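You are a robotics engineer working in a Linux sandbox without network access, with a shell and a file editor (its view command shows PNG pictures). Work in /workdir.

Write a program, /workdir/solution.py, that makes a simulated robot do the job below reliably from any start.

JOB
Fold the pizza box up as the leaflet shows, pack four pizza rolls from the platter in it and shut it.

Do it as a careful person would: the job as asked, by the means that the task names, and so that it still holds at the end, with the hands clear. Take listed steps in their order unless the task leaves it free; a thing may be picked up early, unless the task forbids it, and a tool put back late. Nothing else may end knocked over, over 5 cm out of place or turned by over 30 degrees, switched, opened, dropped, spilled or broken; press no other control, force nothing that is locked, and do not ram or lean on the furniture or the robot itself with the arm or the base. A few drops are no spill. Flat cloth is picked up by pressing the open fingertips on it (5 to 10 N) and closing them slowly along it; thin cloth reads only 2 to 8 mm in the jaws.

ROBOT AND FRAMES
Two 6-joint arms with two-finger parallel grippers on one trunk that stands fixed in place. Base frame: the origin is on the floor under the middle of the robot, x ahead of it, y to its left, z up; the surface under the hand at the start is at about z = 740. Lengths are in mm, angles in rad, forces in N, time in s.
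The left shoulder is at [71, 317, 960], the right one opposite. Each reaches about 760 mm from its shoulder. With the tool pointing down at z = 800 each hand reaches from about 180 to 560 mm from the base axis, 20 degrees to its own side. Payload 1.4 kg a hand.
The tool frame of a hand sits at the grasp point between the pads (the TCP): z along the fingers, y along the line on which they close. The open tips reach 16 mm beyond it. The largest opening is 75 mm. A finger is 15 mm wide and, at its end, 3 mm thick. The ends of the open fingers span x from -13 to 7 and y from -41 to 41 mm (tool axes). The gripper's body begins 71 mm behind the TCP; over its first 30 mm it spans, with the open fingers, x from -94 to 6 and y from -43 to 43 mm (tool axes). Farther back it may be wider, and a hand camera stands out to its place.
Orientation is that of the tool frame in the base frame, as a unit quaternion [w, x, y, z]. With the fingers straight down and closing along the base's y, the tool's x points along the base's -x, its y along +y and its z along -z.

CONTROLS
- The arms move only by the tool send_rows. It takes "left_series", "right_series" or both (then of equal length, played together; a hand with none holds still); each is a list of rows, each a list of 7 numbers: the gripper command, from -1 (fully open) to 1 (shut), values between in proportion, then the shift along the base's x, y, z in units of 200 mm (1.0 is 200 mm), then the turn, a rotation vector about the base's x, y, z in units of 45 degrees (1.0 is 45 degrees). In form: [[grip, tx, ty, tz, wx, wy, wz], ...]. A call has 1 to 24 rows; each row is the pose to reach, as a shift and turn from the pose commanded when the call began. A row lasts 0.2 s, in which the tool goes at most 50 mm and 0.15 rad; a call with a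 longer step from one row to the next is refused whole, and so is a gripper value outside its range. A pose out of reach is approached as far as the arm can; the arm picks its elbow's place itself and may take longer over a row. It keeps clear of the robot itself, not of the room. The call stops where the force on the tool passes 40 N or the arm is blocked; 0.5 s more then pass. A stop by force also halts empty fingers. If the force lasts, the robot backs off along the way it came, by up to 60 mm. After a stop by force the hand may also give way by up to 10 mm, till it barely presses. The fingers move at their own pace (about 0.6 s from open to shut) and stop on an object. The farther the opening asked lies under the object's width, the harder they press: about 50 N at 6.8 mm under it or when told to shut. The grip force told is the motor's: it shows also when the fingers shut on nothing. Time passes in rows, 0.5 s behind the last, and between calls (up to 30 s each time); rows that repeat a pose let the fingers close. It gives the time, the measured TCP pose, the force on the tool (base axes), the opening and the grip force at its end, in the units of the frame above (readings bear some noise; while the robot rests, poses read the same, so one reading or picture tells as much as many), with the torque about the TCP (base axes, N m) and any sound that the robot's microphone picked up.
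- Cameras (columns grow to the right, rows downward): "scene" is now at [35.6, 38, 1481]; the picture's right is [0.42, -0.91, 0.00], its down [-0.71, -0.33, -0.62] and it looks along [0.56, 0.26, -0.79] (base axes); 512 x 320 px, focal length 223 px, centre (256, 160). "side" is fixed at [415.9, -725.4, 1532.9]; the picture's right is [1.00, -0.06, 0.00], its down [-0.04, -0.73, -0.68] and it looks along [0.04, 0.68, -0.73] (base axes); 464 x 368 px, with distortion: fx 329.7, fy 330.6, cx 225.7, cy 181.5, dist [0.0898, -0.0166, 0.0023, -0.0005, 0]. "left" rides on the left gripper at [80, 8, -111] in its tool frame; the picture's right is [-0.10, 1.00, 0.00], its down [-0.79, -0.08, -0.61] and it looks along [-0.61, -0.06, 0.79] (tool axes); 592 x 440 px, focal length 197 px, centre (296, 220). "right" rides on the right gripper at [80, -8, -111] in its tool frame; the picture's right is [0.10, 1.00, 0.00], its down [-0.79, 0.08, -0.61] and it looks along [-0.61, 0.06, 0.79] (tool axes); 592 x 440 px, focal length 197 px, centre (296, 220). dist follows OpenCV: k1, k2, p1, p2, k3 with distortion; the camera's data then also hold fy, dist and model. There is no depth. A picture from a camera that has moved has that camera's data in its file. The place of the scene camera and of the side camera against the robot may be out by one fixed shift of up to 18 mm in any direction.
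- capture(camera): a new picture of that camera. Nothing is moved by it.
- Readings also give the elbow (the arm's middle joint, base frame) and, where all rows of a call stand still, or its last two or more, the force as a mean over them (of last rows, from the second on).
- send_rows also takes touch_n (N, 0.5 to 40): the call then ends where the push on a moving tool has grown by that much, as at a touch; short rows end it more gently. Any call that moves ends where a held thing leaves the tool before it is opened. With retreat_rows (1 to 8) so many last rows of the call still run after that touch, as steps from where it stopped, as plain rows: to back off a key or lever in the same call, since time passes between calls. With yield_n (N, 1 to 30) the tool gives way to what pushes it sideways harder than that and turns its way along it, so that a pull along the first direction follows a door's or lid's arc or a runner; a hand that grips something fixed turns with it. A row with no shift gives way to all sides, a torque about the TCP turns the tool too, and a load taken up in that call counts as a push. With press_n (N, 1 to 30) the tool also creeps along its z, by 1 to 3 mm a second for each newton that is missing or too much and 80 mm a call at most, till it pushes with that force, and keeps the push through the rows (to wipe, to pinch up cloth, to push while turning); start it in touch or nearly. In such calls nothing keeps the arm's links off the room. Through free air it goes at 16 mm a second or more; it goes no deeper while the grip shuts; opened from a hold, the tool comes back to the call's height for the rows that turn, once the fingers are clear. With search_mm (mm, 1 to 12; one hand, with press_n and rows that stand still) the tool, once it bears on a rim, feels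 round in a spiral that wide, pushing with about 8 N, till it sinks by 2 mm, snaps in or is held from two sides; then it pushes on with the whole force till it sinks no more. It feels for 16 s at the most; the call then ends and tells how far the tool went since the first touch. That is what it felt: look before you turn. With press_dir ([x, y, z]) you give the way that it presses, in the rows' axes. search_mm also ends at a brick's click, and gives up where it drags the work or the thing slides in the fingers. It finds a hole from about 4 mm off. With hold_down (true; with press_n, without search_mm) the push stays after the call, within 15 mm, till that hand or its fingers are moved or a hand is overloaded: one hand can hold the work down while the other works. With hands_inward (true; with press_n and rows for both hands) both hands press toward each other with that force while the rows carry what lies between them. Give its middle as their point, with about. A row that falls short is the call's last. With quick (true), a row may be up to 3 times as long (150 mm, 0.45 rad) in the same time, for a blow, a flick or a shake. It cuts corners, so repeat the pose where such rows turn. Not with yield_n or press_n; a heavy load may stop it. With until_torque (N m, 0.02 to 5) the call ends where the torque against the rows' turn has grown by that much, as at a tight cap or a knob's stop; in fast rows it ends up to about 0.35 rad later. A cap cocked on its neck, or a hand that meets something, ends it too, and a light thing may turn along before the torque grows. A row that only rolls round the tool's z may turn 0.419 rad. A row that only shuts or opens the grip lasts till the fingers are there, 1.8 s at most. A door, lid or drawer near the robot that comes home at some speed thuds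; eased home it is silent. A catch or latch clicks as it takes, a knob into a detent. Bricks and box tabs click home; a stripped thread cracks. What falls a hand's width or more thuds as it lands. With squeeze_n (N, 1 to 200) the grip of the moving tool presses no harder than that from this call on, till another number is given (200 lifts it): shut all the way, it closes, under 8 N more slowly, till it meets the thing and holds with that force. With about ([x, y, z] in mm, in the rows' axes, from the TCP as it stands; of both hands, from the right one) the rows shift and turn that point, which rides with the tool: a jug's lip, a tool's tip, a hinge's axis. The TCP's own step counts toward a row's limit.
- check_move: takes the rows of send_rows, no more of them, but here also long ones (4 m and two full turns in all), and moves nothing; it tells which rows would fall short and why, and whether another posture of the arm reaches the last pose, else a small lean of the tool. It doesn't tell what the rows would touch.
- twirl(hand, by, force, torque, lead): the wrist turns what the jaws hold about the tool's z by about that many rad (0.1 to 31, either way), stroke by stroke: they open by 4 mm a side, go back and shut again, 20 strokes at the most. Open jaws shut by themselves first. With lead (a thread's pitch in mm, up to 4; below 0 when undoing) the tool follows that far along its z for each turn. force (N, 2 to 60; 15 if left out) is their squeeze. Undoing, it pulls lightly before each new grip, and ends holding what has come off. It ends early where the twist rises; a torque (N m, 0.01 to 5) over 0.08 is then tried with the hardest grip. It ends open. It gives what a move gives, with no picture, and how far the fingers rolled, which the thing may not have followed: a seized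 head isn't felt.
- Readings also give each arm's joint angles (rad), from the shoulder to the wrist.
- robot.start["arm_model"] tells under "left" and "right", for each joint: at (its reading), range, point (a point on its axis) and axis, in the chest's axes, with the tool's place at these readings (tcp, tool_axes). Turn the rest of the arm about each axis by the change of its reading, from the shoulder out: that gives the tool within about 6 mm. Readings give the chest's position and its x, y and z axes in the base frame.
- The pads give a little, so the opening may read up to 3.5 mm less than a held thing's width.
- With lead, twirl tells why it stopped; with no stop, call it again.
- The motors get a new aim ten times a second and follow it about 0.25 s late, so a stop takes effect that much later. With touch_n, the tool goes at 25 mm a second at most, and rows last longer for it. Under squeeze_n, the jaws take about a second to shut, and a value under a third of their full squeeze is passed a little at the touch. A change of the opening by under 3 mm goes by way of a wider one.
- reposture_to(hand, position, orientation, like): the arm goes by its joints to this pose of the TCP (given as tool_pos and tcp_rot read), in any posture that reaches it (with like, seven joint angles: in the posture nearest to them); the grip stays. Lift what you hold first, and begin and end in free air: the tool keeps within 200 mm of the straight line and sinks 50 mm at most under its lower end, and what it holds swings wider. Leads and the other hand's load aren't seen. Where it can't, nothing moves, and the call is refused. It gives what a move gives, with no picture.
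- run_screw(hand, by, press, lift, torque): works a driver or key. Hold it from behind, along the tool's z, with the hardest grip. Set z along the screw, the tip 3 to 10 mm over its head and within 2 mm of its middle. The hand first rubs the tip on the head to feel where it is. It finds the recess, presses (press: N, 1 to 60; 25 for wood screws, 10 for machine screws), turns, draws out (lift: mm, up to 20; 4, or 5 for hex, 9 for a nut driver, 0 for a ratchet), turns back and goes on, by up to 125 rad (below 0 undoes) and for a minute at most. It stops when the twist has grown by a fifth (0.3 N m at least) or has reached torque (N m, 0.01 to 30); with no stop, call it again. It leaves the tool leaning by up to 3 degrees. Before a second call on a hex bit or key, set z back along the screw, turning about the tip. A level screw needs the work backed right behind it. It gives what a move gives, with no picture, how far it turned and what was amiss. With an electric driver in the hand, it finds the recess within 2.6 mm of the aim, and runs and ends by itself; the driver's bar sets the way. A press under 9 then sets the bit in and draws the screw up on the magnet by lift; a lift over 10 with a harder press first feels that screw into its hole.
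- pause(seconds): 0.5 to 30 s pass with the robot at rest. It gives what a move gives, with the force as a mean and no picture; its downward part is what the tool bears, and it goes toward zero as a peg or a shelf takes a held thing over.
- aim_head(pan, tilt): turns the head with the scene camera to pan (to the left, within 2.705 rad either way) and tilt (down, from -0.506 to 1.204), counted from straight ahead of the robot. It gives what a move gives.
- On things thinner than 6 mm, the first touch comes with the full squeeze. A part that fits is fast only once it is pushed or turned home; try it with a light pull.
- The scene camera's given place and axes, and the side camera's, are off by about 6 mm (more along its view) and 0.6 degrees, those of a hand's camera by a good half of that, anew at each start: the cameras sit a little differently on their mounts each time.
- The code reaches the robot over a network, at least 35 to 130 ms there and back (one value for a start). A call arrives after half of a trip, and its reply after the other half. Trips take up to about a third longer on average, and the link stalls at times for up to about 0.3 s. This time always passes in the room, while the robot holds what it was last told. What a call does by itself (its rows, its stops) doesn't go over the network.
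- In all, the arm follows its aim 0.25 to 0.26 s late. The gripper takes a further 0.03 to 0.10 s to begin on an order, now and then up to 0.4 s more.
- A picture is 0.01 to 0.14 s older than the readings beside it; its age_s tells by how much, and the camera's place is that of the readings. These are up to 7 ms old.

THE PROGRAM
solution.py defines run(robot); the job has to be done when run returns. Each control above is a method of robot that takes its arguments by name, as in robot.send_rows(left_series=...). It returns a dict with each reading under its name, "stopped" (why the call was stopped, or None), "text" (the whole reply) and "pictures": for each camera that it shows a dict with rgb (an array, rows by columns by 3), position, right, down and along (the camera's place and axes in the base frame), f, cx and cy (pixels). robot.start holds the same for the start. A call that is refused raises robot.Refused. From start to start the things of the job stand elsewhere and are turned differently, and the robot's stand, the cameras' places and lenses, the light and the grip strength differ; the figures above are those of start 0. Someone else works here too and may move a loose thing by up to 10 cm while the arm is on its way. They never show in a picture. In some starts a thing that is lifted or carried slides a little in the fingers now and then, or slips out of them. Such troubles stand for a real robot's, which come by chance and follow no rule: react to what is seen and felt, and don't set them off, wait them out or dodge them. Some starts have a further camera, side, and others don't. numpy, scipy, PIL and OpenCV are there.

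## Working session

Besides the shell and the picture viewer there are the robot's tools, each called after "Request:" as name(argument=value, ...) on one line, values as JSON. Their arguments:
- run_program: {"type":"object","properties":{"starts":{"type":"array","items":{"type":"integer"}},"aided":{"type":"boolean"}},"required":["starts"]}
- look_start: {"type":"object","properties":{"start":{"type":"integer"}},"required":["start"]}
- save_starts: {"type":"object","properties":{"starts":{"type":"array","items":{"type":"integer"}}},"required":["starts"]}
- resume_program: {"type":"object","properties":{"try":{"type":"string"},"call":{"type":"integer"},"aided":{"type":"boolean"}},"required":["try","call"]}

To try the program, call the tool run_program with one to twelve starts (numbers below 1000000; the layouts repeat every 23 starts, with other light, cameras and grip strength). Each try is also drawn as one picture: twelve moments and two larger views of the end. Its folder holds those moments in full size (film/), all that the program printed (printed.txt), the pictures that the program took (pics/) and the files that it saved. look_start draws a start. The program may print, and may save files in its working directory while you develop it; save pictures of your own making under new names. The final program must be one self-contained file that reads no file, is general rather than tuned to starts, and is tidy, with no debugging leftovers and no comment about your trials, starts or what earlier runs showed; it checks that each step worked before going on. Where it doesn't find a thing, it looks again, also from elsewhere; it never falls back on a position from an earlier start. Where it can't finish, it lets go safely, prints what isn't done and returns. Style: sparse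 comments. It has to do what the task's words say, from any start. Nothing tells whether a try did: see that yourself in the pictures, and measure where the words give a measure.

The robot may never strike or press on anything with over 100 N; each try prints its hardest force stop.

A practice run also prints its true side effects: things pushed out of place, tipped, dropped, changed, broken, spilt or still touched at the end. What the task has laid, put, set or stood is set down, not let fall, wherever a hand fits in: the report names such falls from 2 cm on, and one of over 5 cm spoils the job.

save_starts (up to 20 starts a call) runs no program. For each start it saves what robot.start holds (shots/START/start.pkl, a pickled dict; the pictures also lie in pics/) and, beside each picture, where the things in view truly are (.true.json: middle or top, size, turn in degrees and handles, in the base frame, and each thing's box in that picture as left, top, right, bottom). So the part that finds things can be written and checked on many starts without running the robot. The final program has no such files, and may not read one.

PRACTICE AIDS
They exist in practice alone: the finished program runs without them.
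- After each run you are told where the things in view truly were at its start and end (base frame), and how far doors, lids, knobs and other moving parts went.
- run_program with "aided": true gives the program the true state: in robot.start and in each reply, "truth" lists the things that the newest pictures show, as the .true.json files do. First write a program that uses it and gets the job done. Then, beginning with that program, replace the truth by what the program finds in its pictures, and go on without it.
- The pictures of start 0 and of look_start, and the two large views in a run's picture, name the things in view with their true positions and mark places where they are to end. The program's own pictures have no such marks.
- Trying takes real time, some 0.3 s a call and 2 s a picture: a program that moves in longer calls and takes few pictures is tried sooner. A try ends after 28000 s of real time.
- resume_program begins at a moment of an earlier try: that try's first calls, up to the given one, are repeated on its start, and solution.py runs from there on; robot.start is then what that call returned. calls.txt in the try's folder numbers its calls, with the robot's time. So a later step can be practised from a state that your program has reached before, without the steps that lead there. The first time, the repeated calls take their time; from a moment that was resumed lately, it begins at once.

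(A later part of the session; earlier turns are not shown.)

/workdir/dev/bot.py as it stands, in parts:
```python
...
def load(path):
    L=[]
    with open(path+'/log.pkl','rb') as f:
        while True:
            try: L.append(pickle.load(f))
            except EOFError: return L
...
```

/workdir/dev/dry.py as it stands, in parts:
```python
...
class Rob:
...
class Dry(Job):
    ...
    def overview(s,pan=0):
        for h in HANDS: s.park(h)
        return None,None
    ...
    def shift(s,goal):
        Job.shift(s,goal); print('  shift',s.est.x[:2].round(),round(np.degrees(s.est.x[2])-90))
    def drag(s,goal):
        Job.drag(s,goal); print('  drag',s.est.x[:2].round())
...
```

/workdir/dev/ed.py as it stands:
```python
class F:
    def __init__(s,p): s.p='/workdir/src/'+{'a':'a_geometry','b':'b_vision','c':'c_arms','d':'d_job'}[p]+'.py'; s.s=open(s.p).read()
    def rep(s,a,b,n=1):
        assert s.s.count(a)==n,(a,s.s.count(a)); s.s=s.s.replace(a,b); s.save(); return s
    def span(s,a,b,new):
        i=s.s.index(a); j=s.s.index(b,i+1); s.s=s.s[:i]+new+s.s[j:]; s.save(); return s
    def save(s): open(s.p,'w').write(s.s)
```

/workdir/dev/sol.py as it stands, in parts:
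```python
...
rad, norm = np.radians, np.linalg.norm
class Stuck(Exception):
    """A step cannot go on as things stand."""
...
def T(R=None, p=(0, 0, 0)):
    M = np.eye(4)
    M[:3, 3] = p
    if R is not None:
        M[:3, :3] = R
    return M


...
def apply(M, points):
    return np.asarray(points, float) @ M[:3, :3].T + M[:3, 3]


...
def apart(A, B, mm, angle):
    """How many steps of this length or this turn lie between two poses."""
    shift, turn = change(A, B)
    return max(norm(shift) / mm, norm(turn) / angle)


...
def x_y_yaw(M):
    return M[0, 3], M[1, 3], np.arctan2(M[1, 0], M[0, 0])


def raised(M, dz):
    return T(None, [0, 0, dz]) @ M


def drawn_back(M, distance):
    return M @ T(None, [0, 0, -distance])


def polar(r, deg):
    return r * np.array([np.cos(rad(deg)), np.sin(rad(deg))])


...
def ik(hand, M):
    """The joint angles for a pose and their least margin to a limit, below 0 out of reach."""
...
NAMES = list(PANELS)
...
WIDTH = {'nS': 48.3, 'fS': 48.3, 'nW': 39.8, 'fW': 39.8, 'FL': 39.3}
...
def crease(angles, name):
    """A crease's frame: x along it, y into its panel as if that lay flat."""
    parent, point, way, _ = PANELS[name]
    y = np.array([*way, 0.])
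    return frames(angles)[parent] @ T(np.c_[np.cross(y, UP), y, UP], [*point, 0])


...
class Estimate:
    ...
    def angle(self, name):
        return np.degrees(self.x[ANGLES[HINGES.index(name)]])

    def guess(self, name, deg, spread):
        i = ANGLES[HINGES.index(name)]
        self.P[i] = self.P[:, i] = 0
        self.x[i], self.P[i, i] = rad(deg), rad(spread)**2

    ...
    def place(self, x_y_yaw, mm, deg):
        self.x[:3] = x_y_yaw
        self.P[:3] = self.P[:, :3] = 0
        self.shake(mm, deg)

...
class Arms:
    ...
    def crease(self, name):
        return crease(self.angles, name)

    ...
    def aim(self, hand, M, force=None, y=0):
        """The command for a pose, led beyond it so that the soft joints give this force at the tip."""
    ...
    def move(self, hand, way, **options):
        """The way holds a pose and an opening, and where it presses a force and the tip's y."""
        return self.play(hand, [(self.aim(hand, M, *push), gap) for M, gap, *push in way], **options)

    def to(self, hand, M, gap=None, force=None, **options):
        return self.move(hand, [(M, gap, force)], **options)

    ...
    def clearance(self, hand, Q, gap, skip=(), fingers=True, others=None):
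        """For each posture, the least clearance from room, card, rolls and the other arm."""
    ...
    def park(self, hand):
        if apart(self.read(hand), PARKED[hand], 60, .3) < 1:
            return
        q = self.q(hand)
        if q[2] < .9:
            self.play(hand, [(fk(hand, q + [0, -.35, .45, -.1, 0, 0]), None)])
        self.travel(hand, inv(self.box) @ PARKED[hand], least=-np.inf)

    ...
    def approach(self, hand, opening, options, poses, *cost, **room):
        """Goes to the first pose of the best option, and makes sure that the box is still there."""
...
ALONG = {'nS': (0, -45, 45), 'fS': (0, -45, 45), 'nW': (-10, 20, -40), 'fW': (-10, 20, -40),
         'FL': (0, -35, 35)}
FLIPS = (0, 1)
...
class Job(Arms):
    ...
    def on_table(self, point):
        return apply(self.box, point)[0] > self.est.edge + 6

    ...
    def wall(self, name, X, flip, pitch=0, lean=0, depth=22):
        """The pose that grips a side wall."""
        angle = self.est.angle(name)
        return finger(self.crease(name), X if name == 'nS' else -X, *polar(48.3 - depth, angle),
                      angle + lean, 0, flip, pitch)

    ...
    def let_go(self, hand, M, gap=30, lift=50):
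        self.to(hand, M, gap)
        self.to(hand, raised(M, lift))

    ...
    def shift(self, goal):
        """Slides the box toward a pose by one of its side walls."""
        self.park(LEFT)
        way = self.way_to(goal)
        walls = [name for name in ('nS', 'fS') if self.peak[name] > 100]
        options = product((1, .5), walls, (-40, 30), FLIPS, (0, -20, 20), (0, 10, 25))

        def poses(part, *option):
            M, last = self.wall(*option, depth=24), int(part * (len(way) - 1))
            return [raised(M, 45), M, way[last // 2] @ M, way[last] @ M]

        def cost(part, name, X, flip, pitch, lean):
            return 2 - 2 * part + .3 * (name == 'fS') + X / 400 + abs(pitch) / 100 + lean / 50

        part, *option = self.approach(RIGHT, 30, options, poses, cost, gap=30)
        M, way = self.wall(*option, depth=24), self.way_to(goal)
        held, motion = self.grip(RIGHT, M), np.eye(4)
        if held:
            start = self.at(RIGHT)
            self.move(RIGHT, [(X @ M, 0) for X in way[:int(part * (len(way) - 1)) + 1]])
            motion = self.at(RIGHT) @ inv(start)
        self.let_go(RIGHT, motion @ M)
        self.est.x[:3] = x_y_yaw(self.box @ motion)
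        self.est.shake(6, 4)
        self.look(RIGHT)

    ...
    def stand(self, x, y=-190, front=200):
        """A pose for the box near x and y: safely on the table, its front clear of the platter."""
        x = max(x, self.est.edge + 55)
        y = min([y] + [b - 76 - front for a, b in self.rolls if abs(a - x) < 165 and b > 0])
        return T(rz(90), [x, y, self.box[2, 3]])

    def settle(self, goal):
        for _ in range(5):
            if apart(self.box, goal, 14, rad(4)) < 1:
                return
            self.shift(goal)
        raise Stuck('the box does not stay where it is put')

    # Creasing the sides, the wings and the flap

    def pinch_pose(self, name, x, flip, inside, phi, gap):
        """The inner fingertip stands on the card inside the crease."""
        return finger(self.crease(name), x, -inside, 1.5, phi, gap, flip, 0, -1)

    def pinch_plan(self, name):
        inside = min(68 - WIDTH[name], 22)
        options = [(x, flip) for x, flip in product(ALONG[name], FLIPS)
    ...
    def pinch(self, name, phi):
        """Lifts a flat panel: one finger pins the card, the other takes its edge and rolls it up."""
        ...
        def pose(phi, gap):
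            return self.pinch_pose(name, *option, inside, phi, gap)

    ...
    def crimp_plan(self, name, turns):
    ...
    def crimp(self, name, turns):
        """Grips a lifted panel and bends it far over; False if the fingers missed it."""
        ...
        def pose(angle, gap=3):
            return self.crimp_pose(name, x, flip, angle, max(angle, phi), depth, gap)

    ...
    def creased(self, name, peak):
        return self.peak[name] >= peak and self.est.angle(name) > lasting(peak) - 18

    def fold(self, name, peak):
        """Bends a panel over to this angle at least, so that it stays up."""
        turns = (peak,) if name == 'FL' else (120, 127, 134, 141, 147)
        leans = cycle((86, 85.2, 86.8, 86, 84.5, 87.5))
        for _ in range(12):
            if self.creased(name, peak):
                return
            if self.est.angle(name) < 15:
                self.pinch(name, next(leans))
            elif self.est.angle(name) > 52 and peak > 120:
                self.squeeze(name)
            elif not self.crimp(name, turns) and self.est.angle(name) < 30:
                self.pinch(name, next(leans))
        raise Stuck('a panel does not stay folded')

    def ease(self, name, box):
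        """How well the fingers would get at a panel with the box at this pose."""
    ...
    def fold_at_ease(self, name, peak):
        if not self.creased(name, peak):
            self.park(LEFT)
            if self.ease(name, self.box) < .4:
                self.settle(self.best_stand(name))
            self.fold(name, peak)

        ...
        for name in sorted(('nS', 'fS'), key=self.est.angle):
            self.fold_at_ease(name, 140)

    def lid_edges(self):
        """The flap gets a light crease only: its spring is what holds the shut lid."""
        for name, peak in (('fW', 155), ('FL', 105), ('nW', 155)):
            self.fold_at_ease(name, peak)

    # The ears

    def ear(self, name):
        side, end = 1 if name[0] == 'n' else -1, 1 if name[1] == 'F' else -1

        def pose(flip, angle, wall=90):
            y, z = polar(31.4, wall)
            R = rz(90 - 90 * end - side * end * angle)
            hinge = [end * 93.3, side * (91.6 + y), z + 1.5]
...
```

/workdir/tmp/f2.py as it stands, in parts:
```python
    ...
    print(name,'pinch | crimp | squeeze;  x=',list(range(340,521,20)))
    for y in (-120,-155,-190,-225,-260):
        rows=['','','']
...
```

```bash
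cd /workdir; python3 - <<'EOF'
import sys; sys.path.insert(0,'dev')
from ed import F
d=F('d')
d.rep("""    def let_go(self, hand, M, gap=30, lift=50):
        self.to(hand, M, gap)
        self.to(hand, raised(M, lift))
""","""    def let_go(self, hand, M, gap=30, lift=50):
        self.to(hand, M, gap)
        self.to(hand, raised(M, lift))

    def off_wall(self, name):
        \"\"\"The motion that slips the open fingers off a side wall.\"\"\"
        return T(None, self.crease(name)[:3, :3] @ [0, *polar(45, self.est.angle(name))])
""")
d.rep("if self.peak[name] > 100]","if self.est.angle(name) > 33]")
d.rep("return [raised(M, 45), M, way[last // 2] @ M, way[last] @ M]","return [self.off_wall(option[0]) @ M, M, way[last // 2] @ M, way[last] @ M]")
d.rep("        self.let_go(RIGHT, motion @ M)\n","        self.move(RIGHT, [(motion @ M, 30)] * 2 + [(motion @ self.off_wall(option[0]) @ M, 30)])\n")
d.rep("turns = (peak,) if name == 'FL' else (120, 127, 134, 141, 147)","turns = (peak,) if name == 'FL' else range(min(peak, 120), 148, 9)")
d.rep("def ease(self, name, box):","def ease(self, name, box, turn=120):")
d.rep("(105 if name == 'FL' else 120,)","(105 if name == 'FL' else turn,)")
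d.rep("""            if self.creased('nS', 110) or self.creased('fS', 110):
                break
            rate, name = max((self.ease(name, self.box), name) for name in ('nS', 'fS'))
            if rate > .1:
                self.fold(name, 110)
""","""            if self.creased('nS', 93) or self.creased('fS', 93):
                break
            rate, name = max((self.ease(name, self.box, 93), name) for name in ('nS', 'fS'))
            if rate > 0:
                self.fold(name, 93)
""")
d.rep("self.est.edge + 55","self.est.edge + 70")
d.rep("self.settle(self.stand(max(360, self.est.edge + 80), -160, 125))","x = max(360, self.est.edge + 72)\n        self.settle(self.stand(x, x - 520, 125))")
d.rep("""        for name in sorted(('nS', 'fS'), key=self.est.angle):
            self.fold_at_ease(name, 140)""","""        for name in sorted(('nS', 'fS'), key=self.est.angle):
            self.fold_at_ease(name, 138)""")
EOF
dev/mk; export OMP_NUM_THREADS=1; (timeout 560 python3 dev/dry.py 6 7 9 10 21 > tmp/d1.txt 2>&1 & timeout 560 python3 dev/dry.py 13 14 17 18 22 > tmp/d2.txt 2>&1; wait); dev/sq tmp/d1.txt tmp/d2.txt
```

```text
L 6 [448. -66.] 19 edge 258 rolls 4 [385. -190.] 0 [405. -190.] 0 [360. -160.] 0All done. calls 333 rows 1835 cpu 31
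L 7 [ 534. -105.] -7 edge 290 rolls 4 pinch r (-45, 1) 0.1 [385. -190.] 0 [435. -190.] 0 [362. -158.] 0All done. calls 333 rows 1832 cpu 29
L 9 [ 496. -313.] 9 edge 314 rolls 4 [385. -212.] 0 [465. -190.] 0 [386. -137.] 0All done. calls 333 rows 1804 cpu 30
L 10 [ 496. -164.] 9 edge 348 rolls 4 [418. -190.] 0 STUCK fold the sides up the place is out of reach choose:967<approach:975<crimp:1320<fold:1399<fold_at_ease:1431<sides:1443Not done: fold the sides up, turn the ears in, lock the front wall, crease the wings and the flap, raise the back wall, pack the rolls, shut the lid. calls 42 rows 308 cpu 9
L 21 [ 479. -295.] 6 edge 266 rolls 4 [385. -190.] 0 [415. -190.] 0 [360. -160.] 0All done. calls 333 rows 1788 cpu 29
L 13 [ 450. -240.] -21 edge 324 rolls 4 [394. -190.] 0 [475. -160.] 0 [396. -124.] 0All done. calls 328 rows 1691 cpu 29
L 14 [479. -61.] -9 edge 272 rolls 4 [385. -190.] 0 [415. -190.] 0 [360. -160.] 0All done. calls 334 rows 1800 cpu 30
L 17 [ 504. -207.] -26 edge 278 rolls 4 [385. -197.] 0 [425. -190.] 0 [360. -160.] 0All done. calls 332 rows 1730 cpu 30
L 18 [503. -91.] -14 edge 330 rolls 4 [400. -190.] 0 [475. -160.] 0 [402. -118.] 0All done. calls 331 rows 1697 cpu 30
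L 22 [445. -63.] -1 edge 276 rolls 4 [385. -190.] 0 [425. -190.] 0 [360. -160.] 0All done. calls 334 rows 1803 cpu 29
```

```bash
cd /workdir; sed -i 's/for y in (-120,-155,-190,-225,-260):/for y in (-160,-190,-225):/' tmp/f2.py; OMP_NUM_THREADS=1 python3 tmp/f2.py | head -12; python3 - <<'EOF'
import sys; sys.argv=['x']; sys.path.insert(0,'/workdir/dev')
from dry import *
st=pickle.load(open(f'/workdir/shots/1/start.pkl','rb'))
r=Rob(st); j=r.job=Dry(r); j.est.place([418,-190,rad(90)],1,1); j.overview(); j.est.guess('fS',17,1); j.est.guess('nS',75,1)
o,poses,c=j.crimp_plan('fS',(120,))
for op in o:
    if op[2]==84:
        Q,m=zip(*[ik(RIGHT,j.aim(RIGHT,M)) for M in poses(*op)]); print(op,np.int_(100*np.array(m)),np.int_(j.clearance(RIGHT,np.array(Q),20,NAMES,False)),np.round(Q[0],2).tolist())
EOF
```

```text
fS pinch | crimp | squeeze;  x= [340, 360, 380, 400, 420, 440, 460, 480, 500, 520]
-160   9  9  9  9  9  3  .  .  .  . |  9  9  9  6  .  .  .  .  .  . |  9  9  9  9  9  9  9  9  1  .
-190   9  9  9  9  9  4  .  .  .  . |  9  9  9  6  .  .  .  .  .  . |  9  9  9  9  9  9  9  9  2  .
-225   9  9  9  9  9  4  .  .  .  . |  9  9  9  7  .  .  .  .  .  . |  9  9  9  9  9  9  9  9  2  .
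nS pinch | crimp | squeeze;  x= [340, 360, 380, 400, 420, 440, 460, 480, 500, 520]
-160   .  8  9  9  9  9  9  9  6  2 |  .  .  7  9  9  7  5  2  .  . |  9  9  9  9  9  7  4  1  .  .
-190   .  8  9  9  9  9  9  9  6  3 |  .  .  7  9  9  8  5  2  .  . |  9  9  9  9  9  7  4  1  .  .
-225   .  8  9  9  9  9  9  9  6  3 |  .  .  7  9  9  8  5  2  .  . |  9  9  9  9  9  7  4  1  .  .
fW pinch | crimp | squeeze;  x= [340, 360, 380, 400, 420, 440, 460, 480, 500, 520]
-160   9  9  9  9  9  7  .  .  .  . |  9  9  9  9  4  .  .  .  .  . |  9  9  9  9  9  9  9  9  4  .
-190   9  9  9  9  9  6  .  .  .  . |  9  9  9  9  3  .  .  .  .  . |  9  9  9  9  9  9  9  9  4  .
-225   9  9  9  9  9  5  .  .  .  . |  9  9  9  9  2  .  .  .  .  . |  9  9  9  9  9  9  9  9  2  .
(0, 0, 84, 120) [-2  7 34 31] [117  72 109  72] [0.13, 1.27, 0.53, 1.46, 1.56, 1.7]
(0, 1, 84, 120) [-7 -7 52 86] [115  72 109  72] [0.29, 1.42, 0.24, 1.6, 1.54, -1.28]
(-45, 0, 84, 120) [-7  0 24 20] [117  72 109  72] [0.21, 1.41, 0.24, 1.6, 1.55, 1.78]
(-45, 1, 84, 120) [-7 -7 36 96] [112  71 109  72] [0.37, 1.42, 0.24, 1.59, 1.53, -1.2]
(45, 0, 84, 120) [ 1 11 44 43] [117  72 109  72] [0.04, 1.23, 0.61, 1.42, 1.57, 1.61]
(45, 1, 84, 120) [-7  0 58 76] [117  72 109  72] [0.21, 1.41, 0.24, 1.6, 1.55, -1.36]
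```

```bash
cd /workdir; python3 - <<'EOF'
import sys; sys.path.insert(0,'dev')
from ed import F
d=F('d')
d.rep("self.est.edge + 70","self.est.edge + 55")
d.rep("return [drawn_back(out[0], 45)] + out","return [drawn_back(out[0], 38)] + out")
d.span("    def squeeze(self","        touch = inside",'''    def squeeze_span(self, name):
        """How far a standing panel's edge lies outside its crease, and the pinning finger inside."""
        edge = WIDTH[name] * np.cos(rad(max(self.est.angle(name), 45))) + 1.5
        return edge, min(68 - edge, 40)

    def squeeze_plan(self, name):
        inside = self.squeeze_span(name)[1]
        options = [(x, flip) for x, flip in product(ALONG[name], FLIPS)
                   if self.on_table(apply(self.crease(name), [x, -inside, 0]))]

        def poses(*option):
            M = self.pinch_pose(name, *option, inside, 95, 75)
            return [raised(M, 60), M, self.pinch_pose(name, *option, inside, 122, 50)]

        return options, poses, lambda x, flip: abs(x) / 200

    def squeeze(self, name, peak=160, top=122):
        """Pins the card inside a standing panel and shuts the jaws to lay the panel nearly flat."""
        option = self.approach(RIGHT, 75, *self.squeeze_plan(name), gap=70)
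        edge, inside = self.squeeze_span(name)
''')
d.rep("elif self.est.angle(name) > 52 and peak > 120:","elif self.est.angle(name) > 45 and peak > 120:")
d.span("    def ease(self","    def sides",'''    def ease(self, name, peak, box):
        """How well the fingers would get at a panel with the box at this pose."""
        kept, self.est = self.est, copy.deepcopy(self.est)
        self.est.place(x_y_yaw(box), 1, 1)
        angle, rates = self.est.angle(name), []
        for needed, (options, poses, _), gap in (
                (angle < 15, self.pinch_plan(name), 70), (peak > 120, self.squeeze_plan(name), 70),
                (angle <= 45 or peak <= 120, self.crimp_plan(name, [min(peak, 120)]), 20)):
            if needed:
                rates.append(max([-1] + [self.rate(RIGHT, poses(*o), gap) for o in options]))
        self.est = kept
        return min(rates)

    def best_stand(self, name, peak):
        goals = [self.stand(x, y, 100 if self.est.locked else 200)
                 for x, y in product(range(345, 530, 10), (-190, -160))]
        rates = np.reshape([min(self.ease(name, peak, goal), .6) for goal in goals], (-1, 2))
        rates[1:-1] = (rates[:-2] + 2 * rates[1:-1] + rates[2:]) / 4
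        away = [abs(goal[0, 3] - 385) + abs(goal[1, 3] + 190) for goal in goals]
        return goals[np.argmax(rates.ravel() - np.divide(away, 1000))]

    def fold_at_ease(self, name, peak):
        if not self.creased(name, peak):
            self.park(LEFT)
            if self.ease(name, peak, self.box) < .4:
                self.settle(self.best_stand(name, peak))
            self.fold(name, peak)

''')
d.rep("self.ease(name, self.box, 93)","self.ease(name, 93, self.box)").rep("self.best_stand('fS')","self.best_stand('fS', 93)")
EOF
dev/mk; export OMP_NUM_THREADS=1; (timeout 560 python3 dev/dry.py 10 15 > tmp/d1.txt 2>&1 & timeout 560 python3 dev/dry.py 18 7 > tmp/d2.txt 2>&1; wait); dev/sq tmp/d1.txt tmp/d2.txt
```

```text
L 10 [ 496. -164.] 9 edge 348 rolls 4 [403. -190.] 0 [425. -190.] 0 [403. -190.] 0 STUCK crease the wings and the flap the place is out of reach choose:967<approach:975<pinch:1273<fold:1406<fold_at_ease:1439<lid_edges:1456Not done: crease the wings and the flap, raise the back wall, pack the rolls, shut the lid. calls 203 rows 1081 cpu 27
L 15 [ 359. -200.] 21 edge 200 rolls 4 [385. -190.] 0 [360. -160.] 0All done. calls 323 rows 1583 cpu 17
L 18 [503. -91.] -14 edge 330 rolls 4 [385. -190.] 0 [405. -190.] 0 [385. -190.] 0 [465. -160.] 0 [402. -118.] 0All done. calls 342 rows 1676 cpu 35
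L 7 [ 534. -105.] -7 edge 290 rolls 4 pinch r (-45, 1) 0.1 [385. -190.] 0 [435. -190.] 0 [362. -158.] 0All done. calls 332 rows 1789 cpu 29
```

```bash
cd /workdir; python3 - <<'EOF'
import sys; sys.path.insert(0,'dev')
from ed import F
d=F('d')
d.span("    def fold(self","    # The ears",'''    def ease(self, name, peak, box):
        """With the box at this pose: how well the fingers get at a panel for each stage left."""
        kept, self.est = self.est, copy.deepcopy(self.est)
        self.est.place(x_y_yaw(box), 1, 1)
        angle, rates = self.est.angle(name), []
        for needed, (options, poses, _), gap in (
                (angle < 15, self.pinch_plan(name), 70),
                (angle <= 45 or peak <= 120, self.crimp_plan(name, [min(peak, 120)]), 20),
                (peak > 120, self.squeeze_plan(name), 70)):
            if needed:
                rates.append(max([-1] + [self.rate(RIGHT, poses(*o), gap) for o in options]))
        self.est = kept
        return np.minimum(rates, .6)

    def best_stand(self, name, peak):
        goals = [self.stand(x, y, 100 if self.est.locked else 200)
                 for x, y in product(range(345, 530, 10), (-190, -160))]
        rates = [self.ease(name, peak, goal) for goal in goals]
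        rates = np.reshape([r[0] + r.min() / 4 for r in rates], (-1, 2))
        rates[1:-1] = (rates[:-2] + 2 * rates[1:-1] + rates[2:]) / 4
        away = [abs(goal[0, 3] - 385) + abs(goal[1, 3] + 190) for goal in goals]
        return goals[np.argmax(rates.ravel() - np.divide(away, 1000))]

    def walls(self):
        return [name for name in ('nS', 'fS') if self.est.angle(name) > 33]

    def fold(self, name, peak):
        """Bends a panel over to this angle at least, so that it stays up."""
        turns = (peak,) if name == 'FL' else range(min(peak, 120), 148, 9)
        leans = cycle((86, 85.2, 86.8, 86, 84.5, 87.5))
        for k in range(14):
            if self.creased(name, peak):
                return
            self.park(LEFT)
            rates = self.ease(name, peak, self.box)
            if self.walls() and (rates[0] < .1 or k == 0 and rates.min() < .4):
                self.settle(self.best_stand(name, peak), 7)
            if self.est.angle(name) < 15:
                self.pinch(name, next(leans))
            elif self.est.angle(name) > 45 and peak > 120:
                self.squeeze(name)
            elif not self.crimp(name, turns) and self.est.angle(name) < 30:
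                self.pinch(name, next(leans))
        raise Stuck('a panel does not stay folded')

    def sides(self):
        for _ in range(5):
            if self.walls():
                break
            rate, name = max((self.ease(name, 93, self.box).min(), name) for name in ('nS', 'fS'))
            if rate > 0:
                self.fold(name, 93)
            else:
                self.drag(self.best_stand('fS', 93))
        for name in sorted(('nS', 'fS'), key=self.est.angle):
            self.fold(name, 138)

    def lid_edges(self):
        """The flap gets a light crease only: its spring is what holds the shut lid."""
        for name, peak in (('fW', 155), ('FL', 105), ('nW', 155)):
            self.fold(name, peak)

''')
d.rep("        walls = [name for name in ('nS', 'fS') if self.est.angle(name) > 33]\n","")
d.rep("product((1, .5), walls,","product((1, .5), self.walls(),")
d.span("    def settle(self","    # Creasing the sides",'''    def settle(self, goal, mm=14):
        for k in range(5):
            if apart(self.box, goal, mm + 2 * k, rad(4)) < 1:
                return
            self.shift(goal)
        raise Stuck('the box does not stay where it is put')

''')
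EOF
dev/mk; export OMP_NUM_THREADS=1; (timeout 560 python3 dev/dry.py 10  > tmp/d1.txt 2>&1 & timeout 560 python3 dev/dry.py 18 > tmp/d2.txt 2>&1; wait); dev/sq tmp/d1.txt tmp/d2.txt
```

```text
L 10 [ 496. -164.] 9 edge 348 rolls 4 [403. -190.] 0 [425. -190.] 0 [403. -190.] 0 [495. -190.] 0 [403. -190.] 0 [420. -100.] 0All done. calls 350 rows 1832 cpu 37
L 18 [503. -91.] -14 edge 330 rolls 4 [385. -190.] 0 [405. -190.] 0 [385. -190.] 0 [475. -190.] 0 [402. -118.] 0All done. calls 342 rows 1675 cpu 33
```

```bash
cd /workdir; dev/cfg troubles=3; df -h /workdir | tail -1; du -sh runs
```

```text
/dev/vda        252G  4.3G   77G   6% /
2.5G	runs
```

Request:
run_program(starts=[24,33,30,38,26,40], aided=true)

```text
start 24: the program ran to its end; ended at 497 s after 334 calls; force stops 0; side effects: pizza box inner is still touched; picture: runs/070_start24/film.png
truly, at the start (base frame, mm): pizza box middle [354.0, -84.0, 741.0], turned -179.0 degrees; pizza roll middle [319.0, 268.0, 754.0], turned 167.0 degrees; pizza box inside top [354.0, -86.0, 743.0], turned -179.0 degrees; pizza roll middle [405.0, 278.0, 754.0], turned -113.0 degrees; pizza roll middle [331.0, 175.0, 754.0], turned 7.0 degrees; pizza roll middle [416.0, 185.0, 754.0], turned 87.0 degrees; pizza box right side middle [238.0, -86.0, 741.0], turned to 0.0 degrees (shut 90.0, open 0.0); pizza box right front ear middle [237.0, 37.0, 741.0], turned to -0.0 degrees (shut 90.0, open 0.0); pizza box front wall middle [352.0, 37.0, 741.0], turned to -0.0 degrees (shut 90.0, open 0.0); pizza box wall top middle [352.0, 64.0, 741.0], turned to -0.0 degrees (shut 90.0, open 0.0); pizza box right back ear middle [240.0, -206.0, 741.0], turned to 0.0 degrees (shut 90.0, open 0.0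); pizza box inner wall middle [352.0, 91.0, 741.0], turned to 0.0 degrees (shut 90.0, open 0.0); pizza box back wall middle [355.0, -205.0, 741.0], turned to -0.0 degrees (shut 90.0, open 0.0); platter middle [368.0, 226.0, 745.0], turned 7.0 degrees; pizza box left side middle [469.0, -83.0, 741.0], turned to 0.0 degrees (shut 90.0, open 0.0); pizza box left front ear middle [468.0, 40.0, 741.0], turned to -0.0 degrees (shut 90.0, open 0.0)
truly, at the end (base frame, mm): pizza box middle [411.0, -188.0, 742.0], turned -179.0 degrees; pizza roll middle [319.0, 268.0, 754.0], turned 167.0 degrees; pizza box inside top [411.0, -190.0, 743.0], turned -179.0 degrees; pizza roll middle [405.0, 278.0, 754.0], turned -113.0 degrees; pizza roll middle [331.0, 175.0, 754.0], turned 7.0 degrees; pizza roll middle [416.0, 185.0, 754.0], turned 87.0 degrees; pizza box inner wall middle [409.0, -13.0, 741.0], turned to 0.3 degrees (shut 90.0, open 0.0); pizza box wall top middle [409.0, -40.0, 742.0], turned to -0.1 degrees (shut 90.0, open 0.0); pizza box left front ear middle [515.0, -64.0, 762.0], turned to -1.4 degrees (shut 90.0, open 0.0); pizza box front wall middle [409.0, -67.0, 742.0], turned to -0.3 degrees (shut 90.0, open 0.0); pizza box right front ear middle [339.0, -92.0, 773.0], turned to 83.3 degrees (shut 90.0, open 0.0); pizza box left side middle [516.0, -187.0, 762.0], turned to 57.1 degrees (shut 90.0, open 0.0); pizza box right side middle [312.0, -189.0, 765.0], turned to 72.1 degrees (shut 90.0, open 0.0); platter middle [368.0, 226.0, 745.0], turned 7.0 degrees; pizza box left back ear middle [518.0, -307.0, 761.0], turned to -0.9 degrees (shut 90.0, open 0.0); pizza box leaflet middle [740.0, -176.0, 873.0], turned -81.0 degrees
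truly, parts that move: pizza box right side turns from 90 (shut) to 0 (open) degrees: 0 at the start, 0 to 128.4 on the way, 72.1 at the end; pizza box right front ear turns from 90 (shut) to 0 (open) degrees: -0 at the start, -1.7 to 160.5 on the way, 83.3 at the end; pizza box front wall turns from 90 (shut) to 0 (open) degrees: -0 at the start, -1.3 to 0.8 on the way, -0.3 at the end; pizza box wall top turns from 90 (shut) to 0 (open) degrees: -0 at the start, -0.1 to 0.2 on the way, -0.1 at the end; pizza box right back ear turns from 90 (shut) to 0 (open) degrees: 0 at the start, 0 to 0.6 on the way, 0.4 at the end; pizza box inner wall turns from 90 (shut) to 0 (open) degrees: 0 at the start, -0.1 to 0.8 on the way, 0.3 at the end; pizza box back wall turns from 90 (shut) to 0 (open) degrees: -0 at the start, -1.4 to 0.5 on the way, 0.1 at the end; pizza box left side turns from 90 (shut) to 0 (open) degrees: 0 at the start, 0 to 135.2 on the way, 57.1 at the end

start 33: the program ran to its end; ended at 374 s after 201 calls; force stops 0; side effects: none; picture: runs/070_start33/film.png
truly, at the start (base frame, mm): pizza box middle [496.0, -164.0, 741.0], turned -171.0 degrees; pizza roll middle [550.0, 125.0, 754.0], turned -42.0 degrees; pizza box inside top [496.0, -166.0, 743.0], turned -171.0 degrees; pizza roll middle [470.0, 157.0, 754.0], turned 38.0 degrees; pizza roll middle [584.0, 212.0, 754.0], turned 158.0 degrees; pizza roll middle [504.0, 244.0, 754.0], turned -122.0 degrees; pizza box right side middle [382.0, -183.0, 741.0], turned to 0.0 degrees (shut 90.0, open 0.0); pizza box right front ear middle [362.0, -62.0, 741.0], turned to -0.0 degrees (shut 90.0, open 0.0); pizza box front wall middle [477.0, -45.0, 741.0], turned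 to -0.0 degrees (shut 90.0, open 0.0); pizza box right back ear middle [401.0, -301.0, 741.0], turned to 0.0 degrees (shut 90.0, open 0.0); pizza box wall top middle [472.0, -18.0, 741.0], turned to -0.0 degrees (shut 90.0, open 0.0); pizza box inner wall middle [468.0, 9.0, 741.0], turned to 0.0 degrees (shut 90.0, open 0.0); pizza box back wall middle [515.0, -284.0, 741.0], turned to -0.0 degrees (shut 90.0, open 0.0); pizza box left side middle [610.0, -146.0, 741.0], turned to 0.0 degrees (shut 90.0, open 0.0); pizza box left front ear middle [591.0, -25.0, 741.0], turned to -0.0 degrees (shut 90.0, open 0.0); pizza box right lid wing middle [429.0, -418.0, 741.0], turned to 0.0 degrees (shut 90.0, open 0.0)
truly, at the end (base frame, mm): pizza box middle [429.0, -185.0, 741.0], turned -173.0 degrees; pizza roll middle [550.0, 125.0, 754.0], turned -42.0 degrees; pizza box inside top [429.0, -186.0, 743.0], turned -173.0 degrees; pizza roll middle [470.0, 157.0, 754.0], turned 38.0 degrees; pizza roll middle [584.0, 212.0, 754.0], turned 158.0 degrees; pizza roll middle [504.0, 244.0, 754.0], turned -122.0 degrees; pizza box front wall middle [414.0, -65.0, 742.0], turned to 0.1 degrees (shut 90.0, open 0.0); pizza box wall top middle [410.0, -38.0, 742.0], turned to -0.0 degrees (shut 90.0, open 0.0); pizza box inner wall middle [407.0, -11.0, 742.0], turned to -0.0 degrees (shut 90.0, open 0.0); pizza box left front ear middle [528.0, -49.0, 746.0], turned to 0.3 degrees (shut 90.0, open 0.0); pizza box right front ear middle [299.0, -78.0, 742.0], turned to -0.0 degrees (shut 90.0, open 0.0); pizza box left side middle [543.0, -170.0, 746.0], turned to 11.5 degrees (shut 90.0, open 0.0); pizza box right side middle [314.0, -200.0, 742.0], turned to 0.1 degrees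 (shut 90.0, open 0.0); pizza box back wall middle [444.0, -305.0, 741.0], turned to -0.0 degrees (shut 90.0, open 0.0); pizza box left back ear middle [558.0, -289.0, 747.0], turned to 1.0 degrees (shut 90.0, open 0.0); pizza box right back ear middle [330.0, -319.0, 742.0], turned to 0.3 degrees (shut 90.0, open 0.0)
truly, parts that move: pizza box right side turns from 90 (shut) to 0 (open) degrees: 0 at the start, 0 to 0.1 on the way, 0.1 at the end; pizza box right front ear turns from 90 (shut) to 0 (open) degrees: -0 at the start, -0 to -0 on the way, -0 at the end; pizza box front wall turns from 90 (shut) to 0 (open) degrees: -0 at the start, -0 to 0.3 on the way, 0.1 at the end; pizza box right back ear turns from 90 (shut) to 0 (open) degrees: 0 at the start, 0 to 0.3 on the way, 0.3 at the end; pizza box wall top turns from 90 (shut) to 0 (open) degrees: -0 at the start, -0 to -0 on the way, -0 at the end; pizza box inner wall turns from 90 (shut) to 0 (open) degrees: 0 at the start, 0 to 0 on the way, -0 at the end; pizza box back wall turns from 90 (shut) to 0 (open) degrees: -0 at the start, -0.1 to 0.2 on the way, -0 at the end; pizza box left side turns from 90 (shut) to 0 (open) degrees: 0 at the start, 0 to 11.5 on the way, 11.5 at the end

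start 30: the program ran to its end; ended at 626 s after 415 calls; force stops 0; side effects: none; picture: runs/070_start30/film.png
truly, at the start (base frame, mm): pizza box middle [534.0, -105.0, 741.0], turned 173.0 degrees; pizza roll middle [468.0, 192.0, 754.0], turned -20.0 degrees; pizza box inside top [533.0, -107.0, 743.0], turned 173.0 degrees; pizza roll middle [561.0, 176.0, 754.0], turned 140.0 degrees; pizza roll middle [575.0, 261.0, 754.0], turned 60.0 degrees; pizza roll middle [482.0, 276.0, 754.0], turned -100.0 degrees; platter middle [521.0, 226.0, 745.0], turned -100.0 degrees; pizza box right front ear middle [434.0, 31.0, 741.0], turned to -0.0 degrees (shut 90.0, open 0.0); pizza box right side middle [419.0, -91.0, 741.0], turned to 0.0 degrees (shut 90.0, open 0.0); pizza box right back ear middle [404.0, -210.0, 741.0], turned to 0.0 degrees (shut 90.0, open 0.0); pizza box inner wall middle [556.0, 68.0, 741.0], turned to 0.0 degrees (shut 90.0, open 0.0); pizza box wall top middle [552.0, 42.0, 741.0], turned to -0.0 degrees (shut 90.0, open 0.0); pizza box front wall middle [549.0, 14.0, 741.0], turned to -0.0 degrees (shut 90.0, open 0.0); pizza box right lid wing middle [399.0, -330.0, 741.0], turned to 0.0 degrees (shut 90.0, open 0.0); pizza box back wall middle [519.0, -225.0, 741.0], turned to -0.0 degrees (shut 90.0, open 0.0); pizza box lid middle [504.0, -340.0, 741.0], turned to 0.0 degrees (shut 90.0, open 0.0)
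truly, at the end (base frame, mm): pizza box middle [403.0, -184.0, 741.0], turned -179.0 degrees; pizza roll middle [468.0, 192.0, 754.0], turned -20.0 degrees; pizza box inside top [403.0, -186.0, 743.0], turned -179.0 degrees; pizza roll middle [561.0, 176.0, 754.0], turned 140.0 degrees; pizza roll middle [575.0, 261.0, 754.0], turned 60.0 degrees; pizza roll middle [482.0, 276.0, 754.0], turned -100.0 degrees; pizza box wall top middle [401.0, -61.0, 777.0], turned to 157.5 degrees (shut 90.0, open 0.0); pizza box right back ear middle [326.0, -281.0, 775.0], turned to 84.7 degrees (shut 90.0, open 0.0); pizza box inner wall middle [402.0, -82.0, 761.0], turned to 10.0 degrees (shut 90.0, open 0.0); pizza box front wall middle [401.0, -73.0, 760.0], turned to 50.9 degrees (shut 90.0, open 0.0); pizza box right side middle [301.0, -186.0, 763.0], turned to 62.4 degrees (shut 90.0, open 0.0); pizza box right front ear middle [315.0, -116.0, 771.0], turned to 143.2 degrees (shut 90.0, open 0.0); pizza box left front ear middle [489.0, -112.0, 772.0], turned to 140.4 degrees (shut 90.0, open 0.0); pizza box back wall middle [405.0, -305.0, 742.0], turned to 0.0 degrees (shut 90.0, open 0.0); pizza box left side middle [507.0, -183.0, 762.0], turned to 59.9 degrees (shut 90.0, open 0.0); pizza box right lid wing middle [302.0, -426.0, 742.0], turned to 0.6 degrees (shut 90.0, open 0.0)
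truly, parts that move: pizza box right front ear turns from 90 (shut) to 0 (open) degrees: -0 at the start, -1.2 to 169.7 on the way, 143.2 at the end; pizza box right side turns from 90 (shut) to 0 (open) degrees: 0 at the start, 0 to 124.9 on the way, 62.4 at the end; pizza box right back ear turns from 90 (shut) to 0 (open) degrees: 0 at the start, -8.5 to 159.9 on the way, 84.7 at the end; pizza box inner wall turns from 90 (shut) to 0 (open) degrees: 0 at the start, -8.6 to 12.2 on the way, 10 at the end; pizza box wall top turns from 90 (shut) to 0 (open) degrees: -0 at the start, -0.1 to 160.8 on the way, 157.5 at the end; pizza box front wall turns from 90 (shut) to 0 (open) degrees: -0 at the start, -3.4 to 111.4 on the way, 50.9 at the end; pizza box right lid wing turns from 90 (shut) to 0 (open) degrees: 0 at the start, 0 to 0.7 on the way, 0.6 at the end; pizza box back wall turns from 90 (shut) to 0 (open) degrees: -0 at the start, -1.5 to 8.1 on the way, 0 at the end

start 38: the program ran to its end; ended at 632 s after 448 calls; force stops 1, the hardest at 40 N; side effects: none; picture: runs/070_start38/film.png
truly, at the start (base frame, mm): pizza box middle [359.0, -200.0, 741.0], turned -159.0 degrees; pizza roll middle [415.0, 156.0, 754.0], turned -90.0 degrees; pizza box inside top [360.0, -202.0, 743.0], turned -159.0 degrees; pizza roll middle [385.0, 237.0, 754.0], turned -10.0 degrees; pizza roll middle [503.0, 188.0, 754.0], turned 110.0 degrees; pizza roll middle [473.0, 269.0, 754.0], turned -170.0 degrees; pizza box front wall middle [315.0, -88.0, 741.0], turned to -0.0 degrees (shut 90.0, open 0.0); pizza box wall top middle [305.0, -62.0, 741.0], turned to -0.0 degrees (shut 90.0, open 0.0); pizza box inner wall middle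 [295.0, -37.0, 741.0], turned to 0.0 degrees (shut 90.0, open 0.0); pizza box right front ear middle [207.0, -129.0, 741.0], turned to -0.0 degrees (shut 90.0, open 0.0); pizza box left front ear middle [422.0, -44.0, 741.0], turned to -0.0 degrees (shut 90.0, open 0.0); pizza box right side middle [251.0, -243.0, 741.0], turned to 0.0 degrees (shut 90.0, open 0.0); pizza box left side middle [467.0, -158.0, 741.0], turned to 0.0 degrees (shut 90.0, open 0.0); platter middle [444.0, 213.0, 745.0], turned 110.0 degrees; pizza box back wall middle [403.0, -313.0, 741.0], turned to -0.0 degrees (shut 90.0, open 0.0); pizza box right back ear middle [295.0, -354.0, 741.0], turned to 0.0 degrees (shut 90.0, open 0.0)
truly, at the end (base frame, mm): pizza box middle [410.0, -212.0, 742.0], turned 174.0 degrees; pizza roll middle [415.0, 156.0, 754.0], turned -90.0 degrees; pizza box inside top [410.0, -214.0, 743.0], turned 174.0 degrees; pizza roll middle [385.0, 237.0, 754.0], turned -10.0 degrees; pizza roll middle [503.0, 188.0, 754.0], turned 110.0 degrees; pizza roll middle [473.0, 269.0, 754.0], turned -170.0 degrees; pizza box inner wall middle [423.0, -95.0, 813.0], turned to 1.4 degrees (shut 90.0, open 0.0); pizza box wall top middle [424.0, -92.0, 786.0], turned to 35.7 degrees (shut 90.0, open 0.0); pizza box right back ear middle [327.0, -299.0, 773.0], turned to 84.2 degrees (shut 90.0, open 0.0); pizza box right side middle [312.0, -201.0, 765.0], turned to 71.7 degrees (shut 90.0, open 0.0); pizza box front wall middle [423.0, -104.0, 762.0], turned to 59.4 degrees (shut 90.0, open 0.0); pizza box right front ear middle [350.0, -110.0, 773.0], turned to 86.6 degrees (shut 90.0, open 0.0); pizza box left front ear middle [492.0, -125.0, 774.0], turned to 85.9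 degrees (shut 90.0, open 0.0); pizza box back wall middle [397.0, -332.0, 742.0], turned to -0.2 degrees (shut 90.0, open 0.0); pizza box left side middle [509.0, -223.0, 764.0], turned to 70.8 degrees (shut 90.0, open 0.0); pizza box left back ear middle [474.0, -315.0, 773.0], turned to 85.5 degrees (shut 90.0, open 0.0)
truly, parts that move: pizza box front wall turns from 90 (shut) to 0 (open) degrees: -0 at the start, -2.6 to 102.9 on the way, 59.4 at the end; pizza box wall top turns from 90 (shut) to 0 (open) degrees: -0 at the start, -0.1 to 64.9 on the way, 35.7 at the end; pizza box inner wall turns from 90 (shut) to 0 (open) degrees: 0 at the start, 0 to 12.1 on the way, 1.4 at the end; pizza box right front ear turns from 90 (shut) to 0 (open) degrees: -0 at the start, -0.9 to 160.8 on the way, 86.6 at the end; pizza box left front ear turns from 90 (shut) to 0 (open) degrees: -0 at the start, -5 to 159.4 on the way, 85.9 at the end; pizza box right side turns from 90 (shut) to 0 (open) degrees: 0 at the start, 0 to 134.7 on the way, 71.7 at the end; pizza box left side turns from 90 (shut) to 0 (open) degrees: 0 at the start, 0 to 138.1 on the way, 70.8 at the end; pizza box back wall turns from 90 (shut) to 0 (open) degrees: -0 at the start, -1.2 to 5.8 on the way, -0.2 at the end

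start 26: the program ran to its end; ended at 636 s after 430 calls; force stops 0; side effects: none; picture: runs/070_start26/film.png
truly, at the start (base frame, mm): pizza box middle [484.0, -270.0, 741.0], turned 137.0 degrees; pizza roll middle [625.0, 213.0, 754.0], turned 44.0 degrees; pizza box inside top [483.0, -271.0, 743.0], turned 137.0 degrees; pizza roll middle [588.0, 136.0, 754.0], turned 124.0 degrees; pizza roll middle [503.0, 178.0, 754.0], turned -36.0 degrees; pizza roll middle [541.0, 255.0, 754.0], turned -116.0 degrees; pizza box right side middle [399.0, -191.0, 741.0], turned to 0.0 degrees (shut 90.0, open 0.0); pizza box right back ear middle [318.0, -279.0, 741.0], turned to 0.0 degrees (shut 90.0, open 0.0); platter middle [564.0, 196.0, 745.0], turned -116.0 degrees; pizza box right front ear middle [483.0, -102.0, 741.0], turned to -0.0 degrees (shut 90.0, open 0.0); pizza box back wall middle [402.0, -358.0, 741.0], turned to -0.0 degrees (shut 90.0, open 0.0); pizza box right lid wing middle [244.0, -373.0, 741.0], turned to 0.0 degrees (shut 90.0, open 0.0); pizza box front wall middle [566.0, -181.0, 741.0], turned to -0.0 degrees (shut 90.0, open 0.0); pizza box wall top middle [585.0, -161.0, 741.0], turned to -0.0 degrees (shut 90.0, open 0.0); pizza box inner wall middle [603.0, -142.0, 741.0], turned to 0.0 degrees (shut 90.0, open 0.0); pizza box lid middle [323.0, -443.0, 741.0], turned to 0.0 degrees (shut 90.0, open 0.0)
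truly, at the end (base frame, mm): pizza box middle [416.0, -186.0, 741.0], turned -180.0 degrees; pizza roll middle [625.0, 213.0, 754.0], turned 44.0 degrees; pizza box inside top [416.0, -188.0, 743.0], turned -180.0 degrees; pizza roll middle [588.0, 136.0, 754.0], turned 124.0 degrees; pizza roll middle [503.0, 178.0, 754.0], turned -36.0 degrees; pizza roll middle [541.0, 255.0, 754.0], turned -116.0 degrees; pizza box inner wall middle [415.0, -50.0, 783.0], turned to 1.4 degrees (shut 90.0, open 0.0); pizza box right back ear middle [339.0, -282.0, 774.0], turned to 84.6 degrees (shut 90.0, open 0.0); pizza box right front ear middle [341.0, -97.0, 775.0], turned to 98.0 degrees (shut 90.0, open 0.0); pizza box front wall middle [415.0, -66.0, 747.0], turned to 14.4 degrees (shut 90.0, open 0.0); pizza box wall top middle [415.0, -44.0, 757.0], turned to 87.6 degrees (shut 90.0, open 0.0); pizza box right side middle [314.0, -186.0, 764.0], turned to 66.1 degrees (shut 90.0, open 0.0); pizza box left front ear middle [485.0, -97.0, 772.0], turned to 97.5 degrees (shut 90.0, open 0.0); pizza box back wall middle [416.0, -307.0, 742.0], turned to 0.0 degrees (shut 90.0, open 0.0); pizza box left side middle [513.0, -186.0, 765.0], turned to 75.0 degrees (shut 90.0, open 0.0); pizza box right lid wing middle [310.0, -426.0, 742.0], turned to 0.3 degrees (shut 90.0, open 0.0)
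truly, parts that move: pizza box right side turns from 90 (shut) to 0 (open) degrees: 0 at the start, 0 to 127.6 on the way, 66.1 at the end; pizza box right back ear turns from 90 (shut) to 0 (open) degrees: 0 at the start, -0.6 to 161.2 on the way, 84.6 at the end; pizza box right front ear turns from 90 (shut) to 0 (open) degrees: -0 at the start, -1.2 to 171.8 on the way, 98 at the end; pizza box back wall turns from 90 (shut) to 0 (open) degrees: -0 at the start, -1.7 to 6.5 on the way, 0 at the end; pizza box right lid wing turns from 90 (shut) to 0 (open) degrees: 0 at the start, 0 to 0.3 on the way, 0.3 at the end; pizza box front wall turns from 90 (shut) to 0 (open) degrees: -0 at the start, -2.3 to 104.9 on the way, 14.4 at the end; pizza box wall top turns from 90 (shut) to 0 (open) degrees: -0 at the start, -0.1 to 158.2 on the way, 87.6 at the end; pizza box inner wall turns from 90 (shut) to 0 (open) degrees: 0 at the start, -6.8 to 11.9 on the way, 1.4 at the end

start 40: the program ran to its end; ended at 339 s after 221 calls; force stops 0; side effects: pizza box inner is still touched; picture: runs/070_start40/film.png
truly, at the start (base frame, mm): pizza box middle [504.0, -207.0, 741.0], turned 154.0 degrees; pizza roll middle [493.0, 79.0, 754.0], turned 104.0 degrees; pizza box inside top [504.0, -209.0, 743.0], turned 154.0 degrees; pizza roll middle [555.0, 140.0, 754.0], turned 24.0 degrees; pizza roll middle [427.0, 147.0, 754.0], turned -56.0 degrees; pizza roll middle [489.0, 207.0, 754.0], turned -136.0 degrees; platter middle [491.0, 143.0, 745.0], turned -136.0 degrees; pizza box right side middle [400.0, -156.0, 741.0], turned to 0.0 degrees (shut 90.0, open 0.0); pizza box right back ear middle [348.0, -264.0, 741.0], turned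 to 0.0 degrees (shut 90.0, open 0.0); pizza box right front ear middle [455.0, -46.0, 741.0], turned to -0.0 degrees (shut 90.0, open 0.0); pizza box right lid wing middle [304.0, -375.0, 741.0], turned to 0.0 degrees (shut 90.0, open 0.0); pizza box back wall middle [451.0, -316.0, 741.0], turned to -0.0 degrees (shut 90.0, open 0.0); pizza box front wall middle [558.0, -99.0, 741.0], turned to -0.0 degrees (shut 90.0, open 0.0); pizza box inner wall middle [582.0, -50.0, 741.0], turned to 0.0 degrees (shut 90.0, open 0.0); pizza box lid middle [400.0, -419.0, 741.0], turned to 0.0 degrees (shut 90.0, open 0.0); pizza box wall top middle [570.0, -74.0, 741.0], turned to -0.0 degrees (shut 90.0, open 0.0)
truly, at the end (base frame, mm): pizza box middle [400.0, -203.0, 742.0], turned 179.0 degrees; pizza roll middle [493.0, 79.0, 754.0], turned 104.0 degrees; pizza box inside top [400.0, -205.0, 743.0], turned 179.0 degrees; pizza roll middle [555.0, 140.0, 754.0], turned 24.0 degrees; pizza roll middle [427.0, 147.0, 754.0], turned -56.0 degrees; pizza roll middle [489.0, 207.0, 754.0], turned -136.0 degrees; pizza box inner wall middle [403.0, -28.0, 741.0], turned to 0.3 degrees (shut 90.0, open 0.0); pizza box wall top middle [402.0, -55.0, 742.0], turned to 0.1 degrees (shut 90.0, open 0.0); pizza box front wall middle [402.0, -83.0, 742.0], turned to -0.4 degrees (shut 90.0, open 0.0); pizza box left front ear middle [500.0, -82.0, 765.0], turned to -2.5 degrees (shut 90.0, open 0.0); pizza box right front ear middle [293.0, -79.0, 759.0], turned to -1.4 degrees (shut 90.0, open 0.0); platter middle [491.0, 143.0, 745.0], turned -136.0 degrees; pizza box left side middle [497.0, -205.0, 765.0], turned to 76.3 degrees (shut 90.0, open 0.0); pizza box right side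 middle [292.0, -202.0, 759.0], turned to 46.6 degrees (shut 90.0, open 0.0); pizza box lid flap middle [395.0, -551.0, 742.0], turned to 0.0 degrees (shut 90.0, open 0.0); pizza box right lid wing middle [291.0, -441.0, 742.0], turned to 0.4 degrees (shut 90.0, open 0.0)
truly, parts that move: pizza box right side turns from 90 (shut) to 0 (open) degrees: 0 at the start, 0 to 109.2 on the way, 46.6 at the end; pizza box right back ear turns from 90 (shut) to 0 (open) degrees: 0 at the start, 0 to 0.1 on the way, 0 at the end; pizza box right front ear turns from 90 (shut) to 0 (open) degrees: -0 at the start, -5.2 to -0 on the way, -1.4 at the end; pizza box right lid wing turns from 90 (shut) to 0 (open) degrees: 0 at the start, 0 to 0.4 on the way, 0.4 at the end; pizza box back wall turns from 90 (shut) to 0 (open) degrees: -0 at the start, -0.1 to 0.3 on the way, 0.1 at the end; pizza box front wall turns from 90 (shut) to 0 (open) degrees: -0 at the start, -0.8 to 0.5 on the way, -0.4 at the end; pizza box inner wall turns from 90 (shut) to 0 (open) degrees: 0 at the start, 0 to 0.5 on the way, 0.3 at the end; pizza box lid turns from 90 (shut) to 0 (open) degrees: 0 at the start, 0 to 0 on the way, -0 at the end
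```

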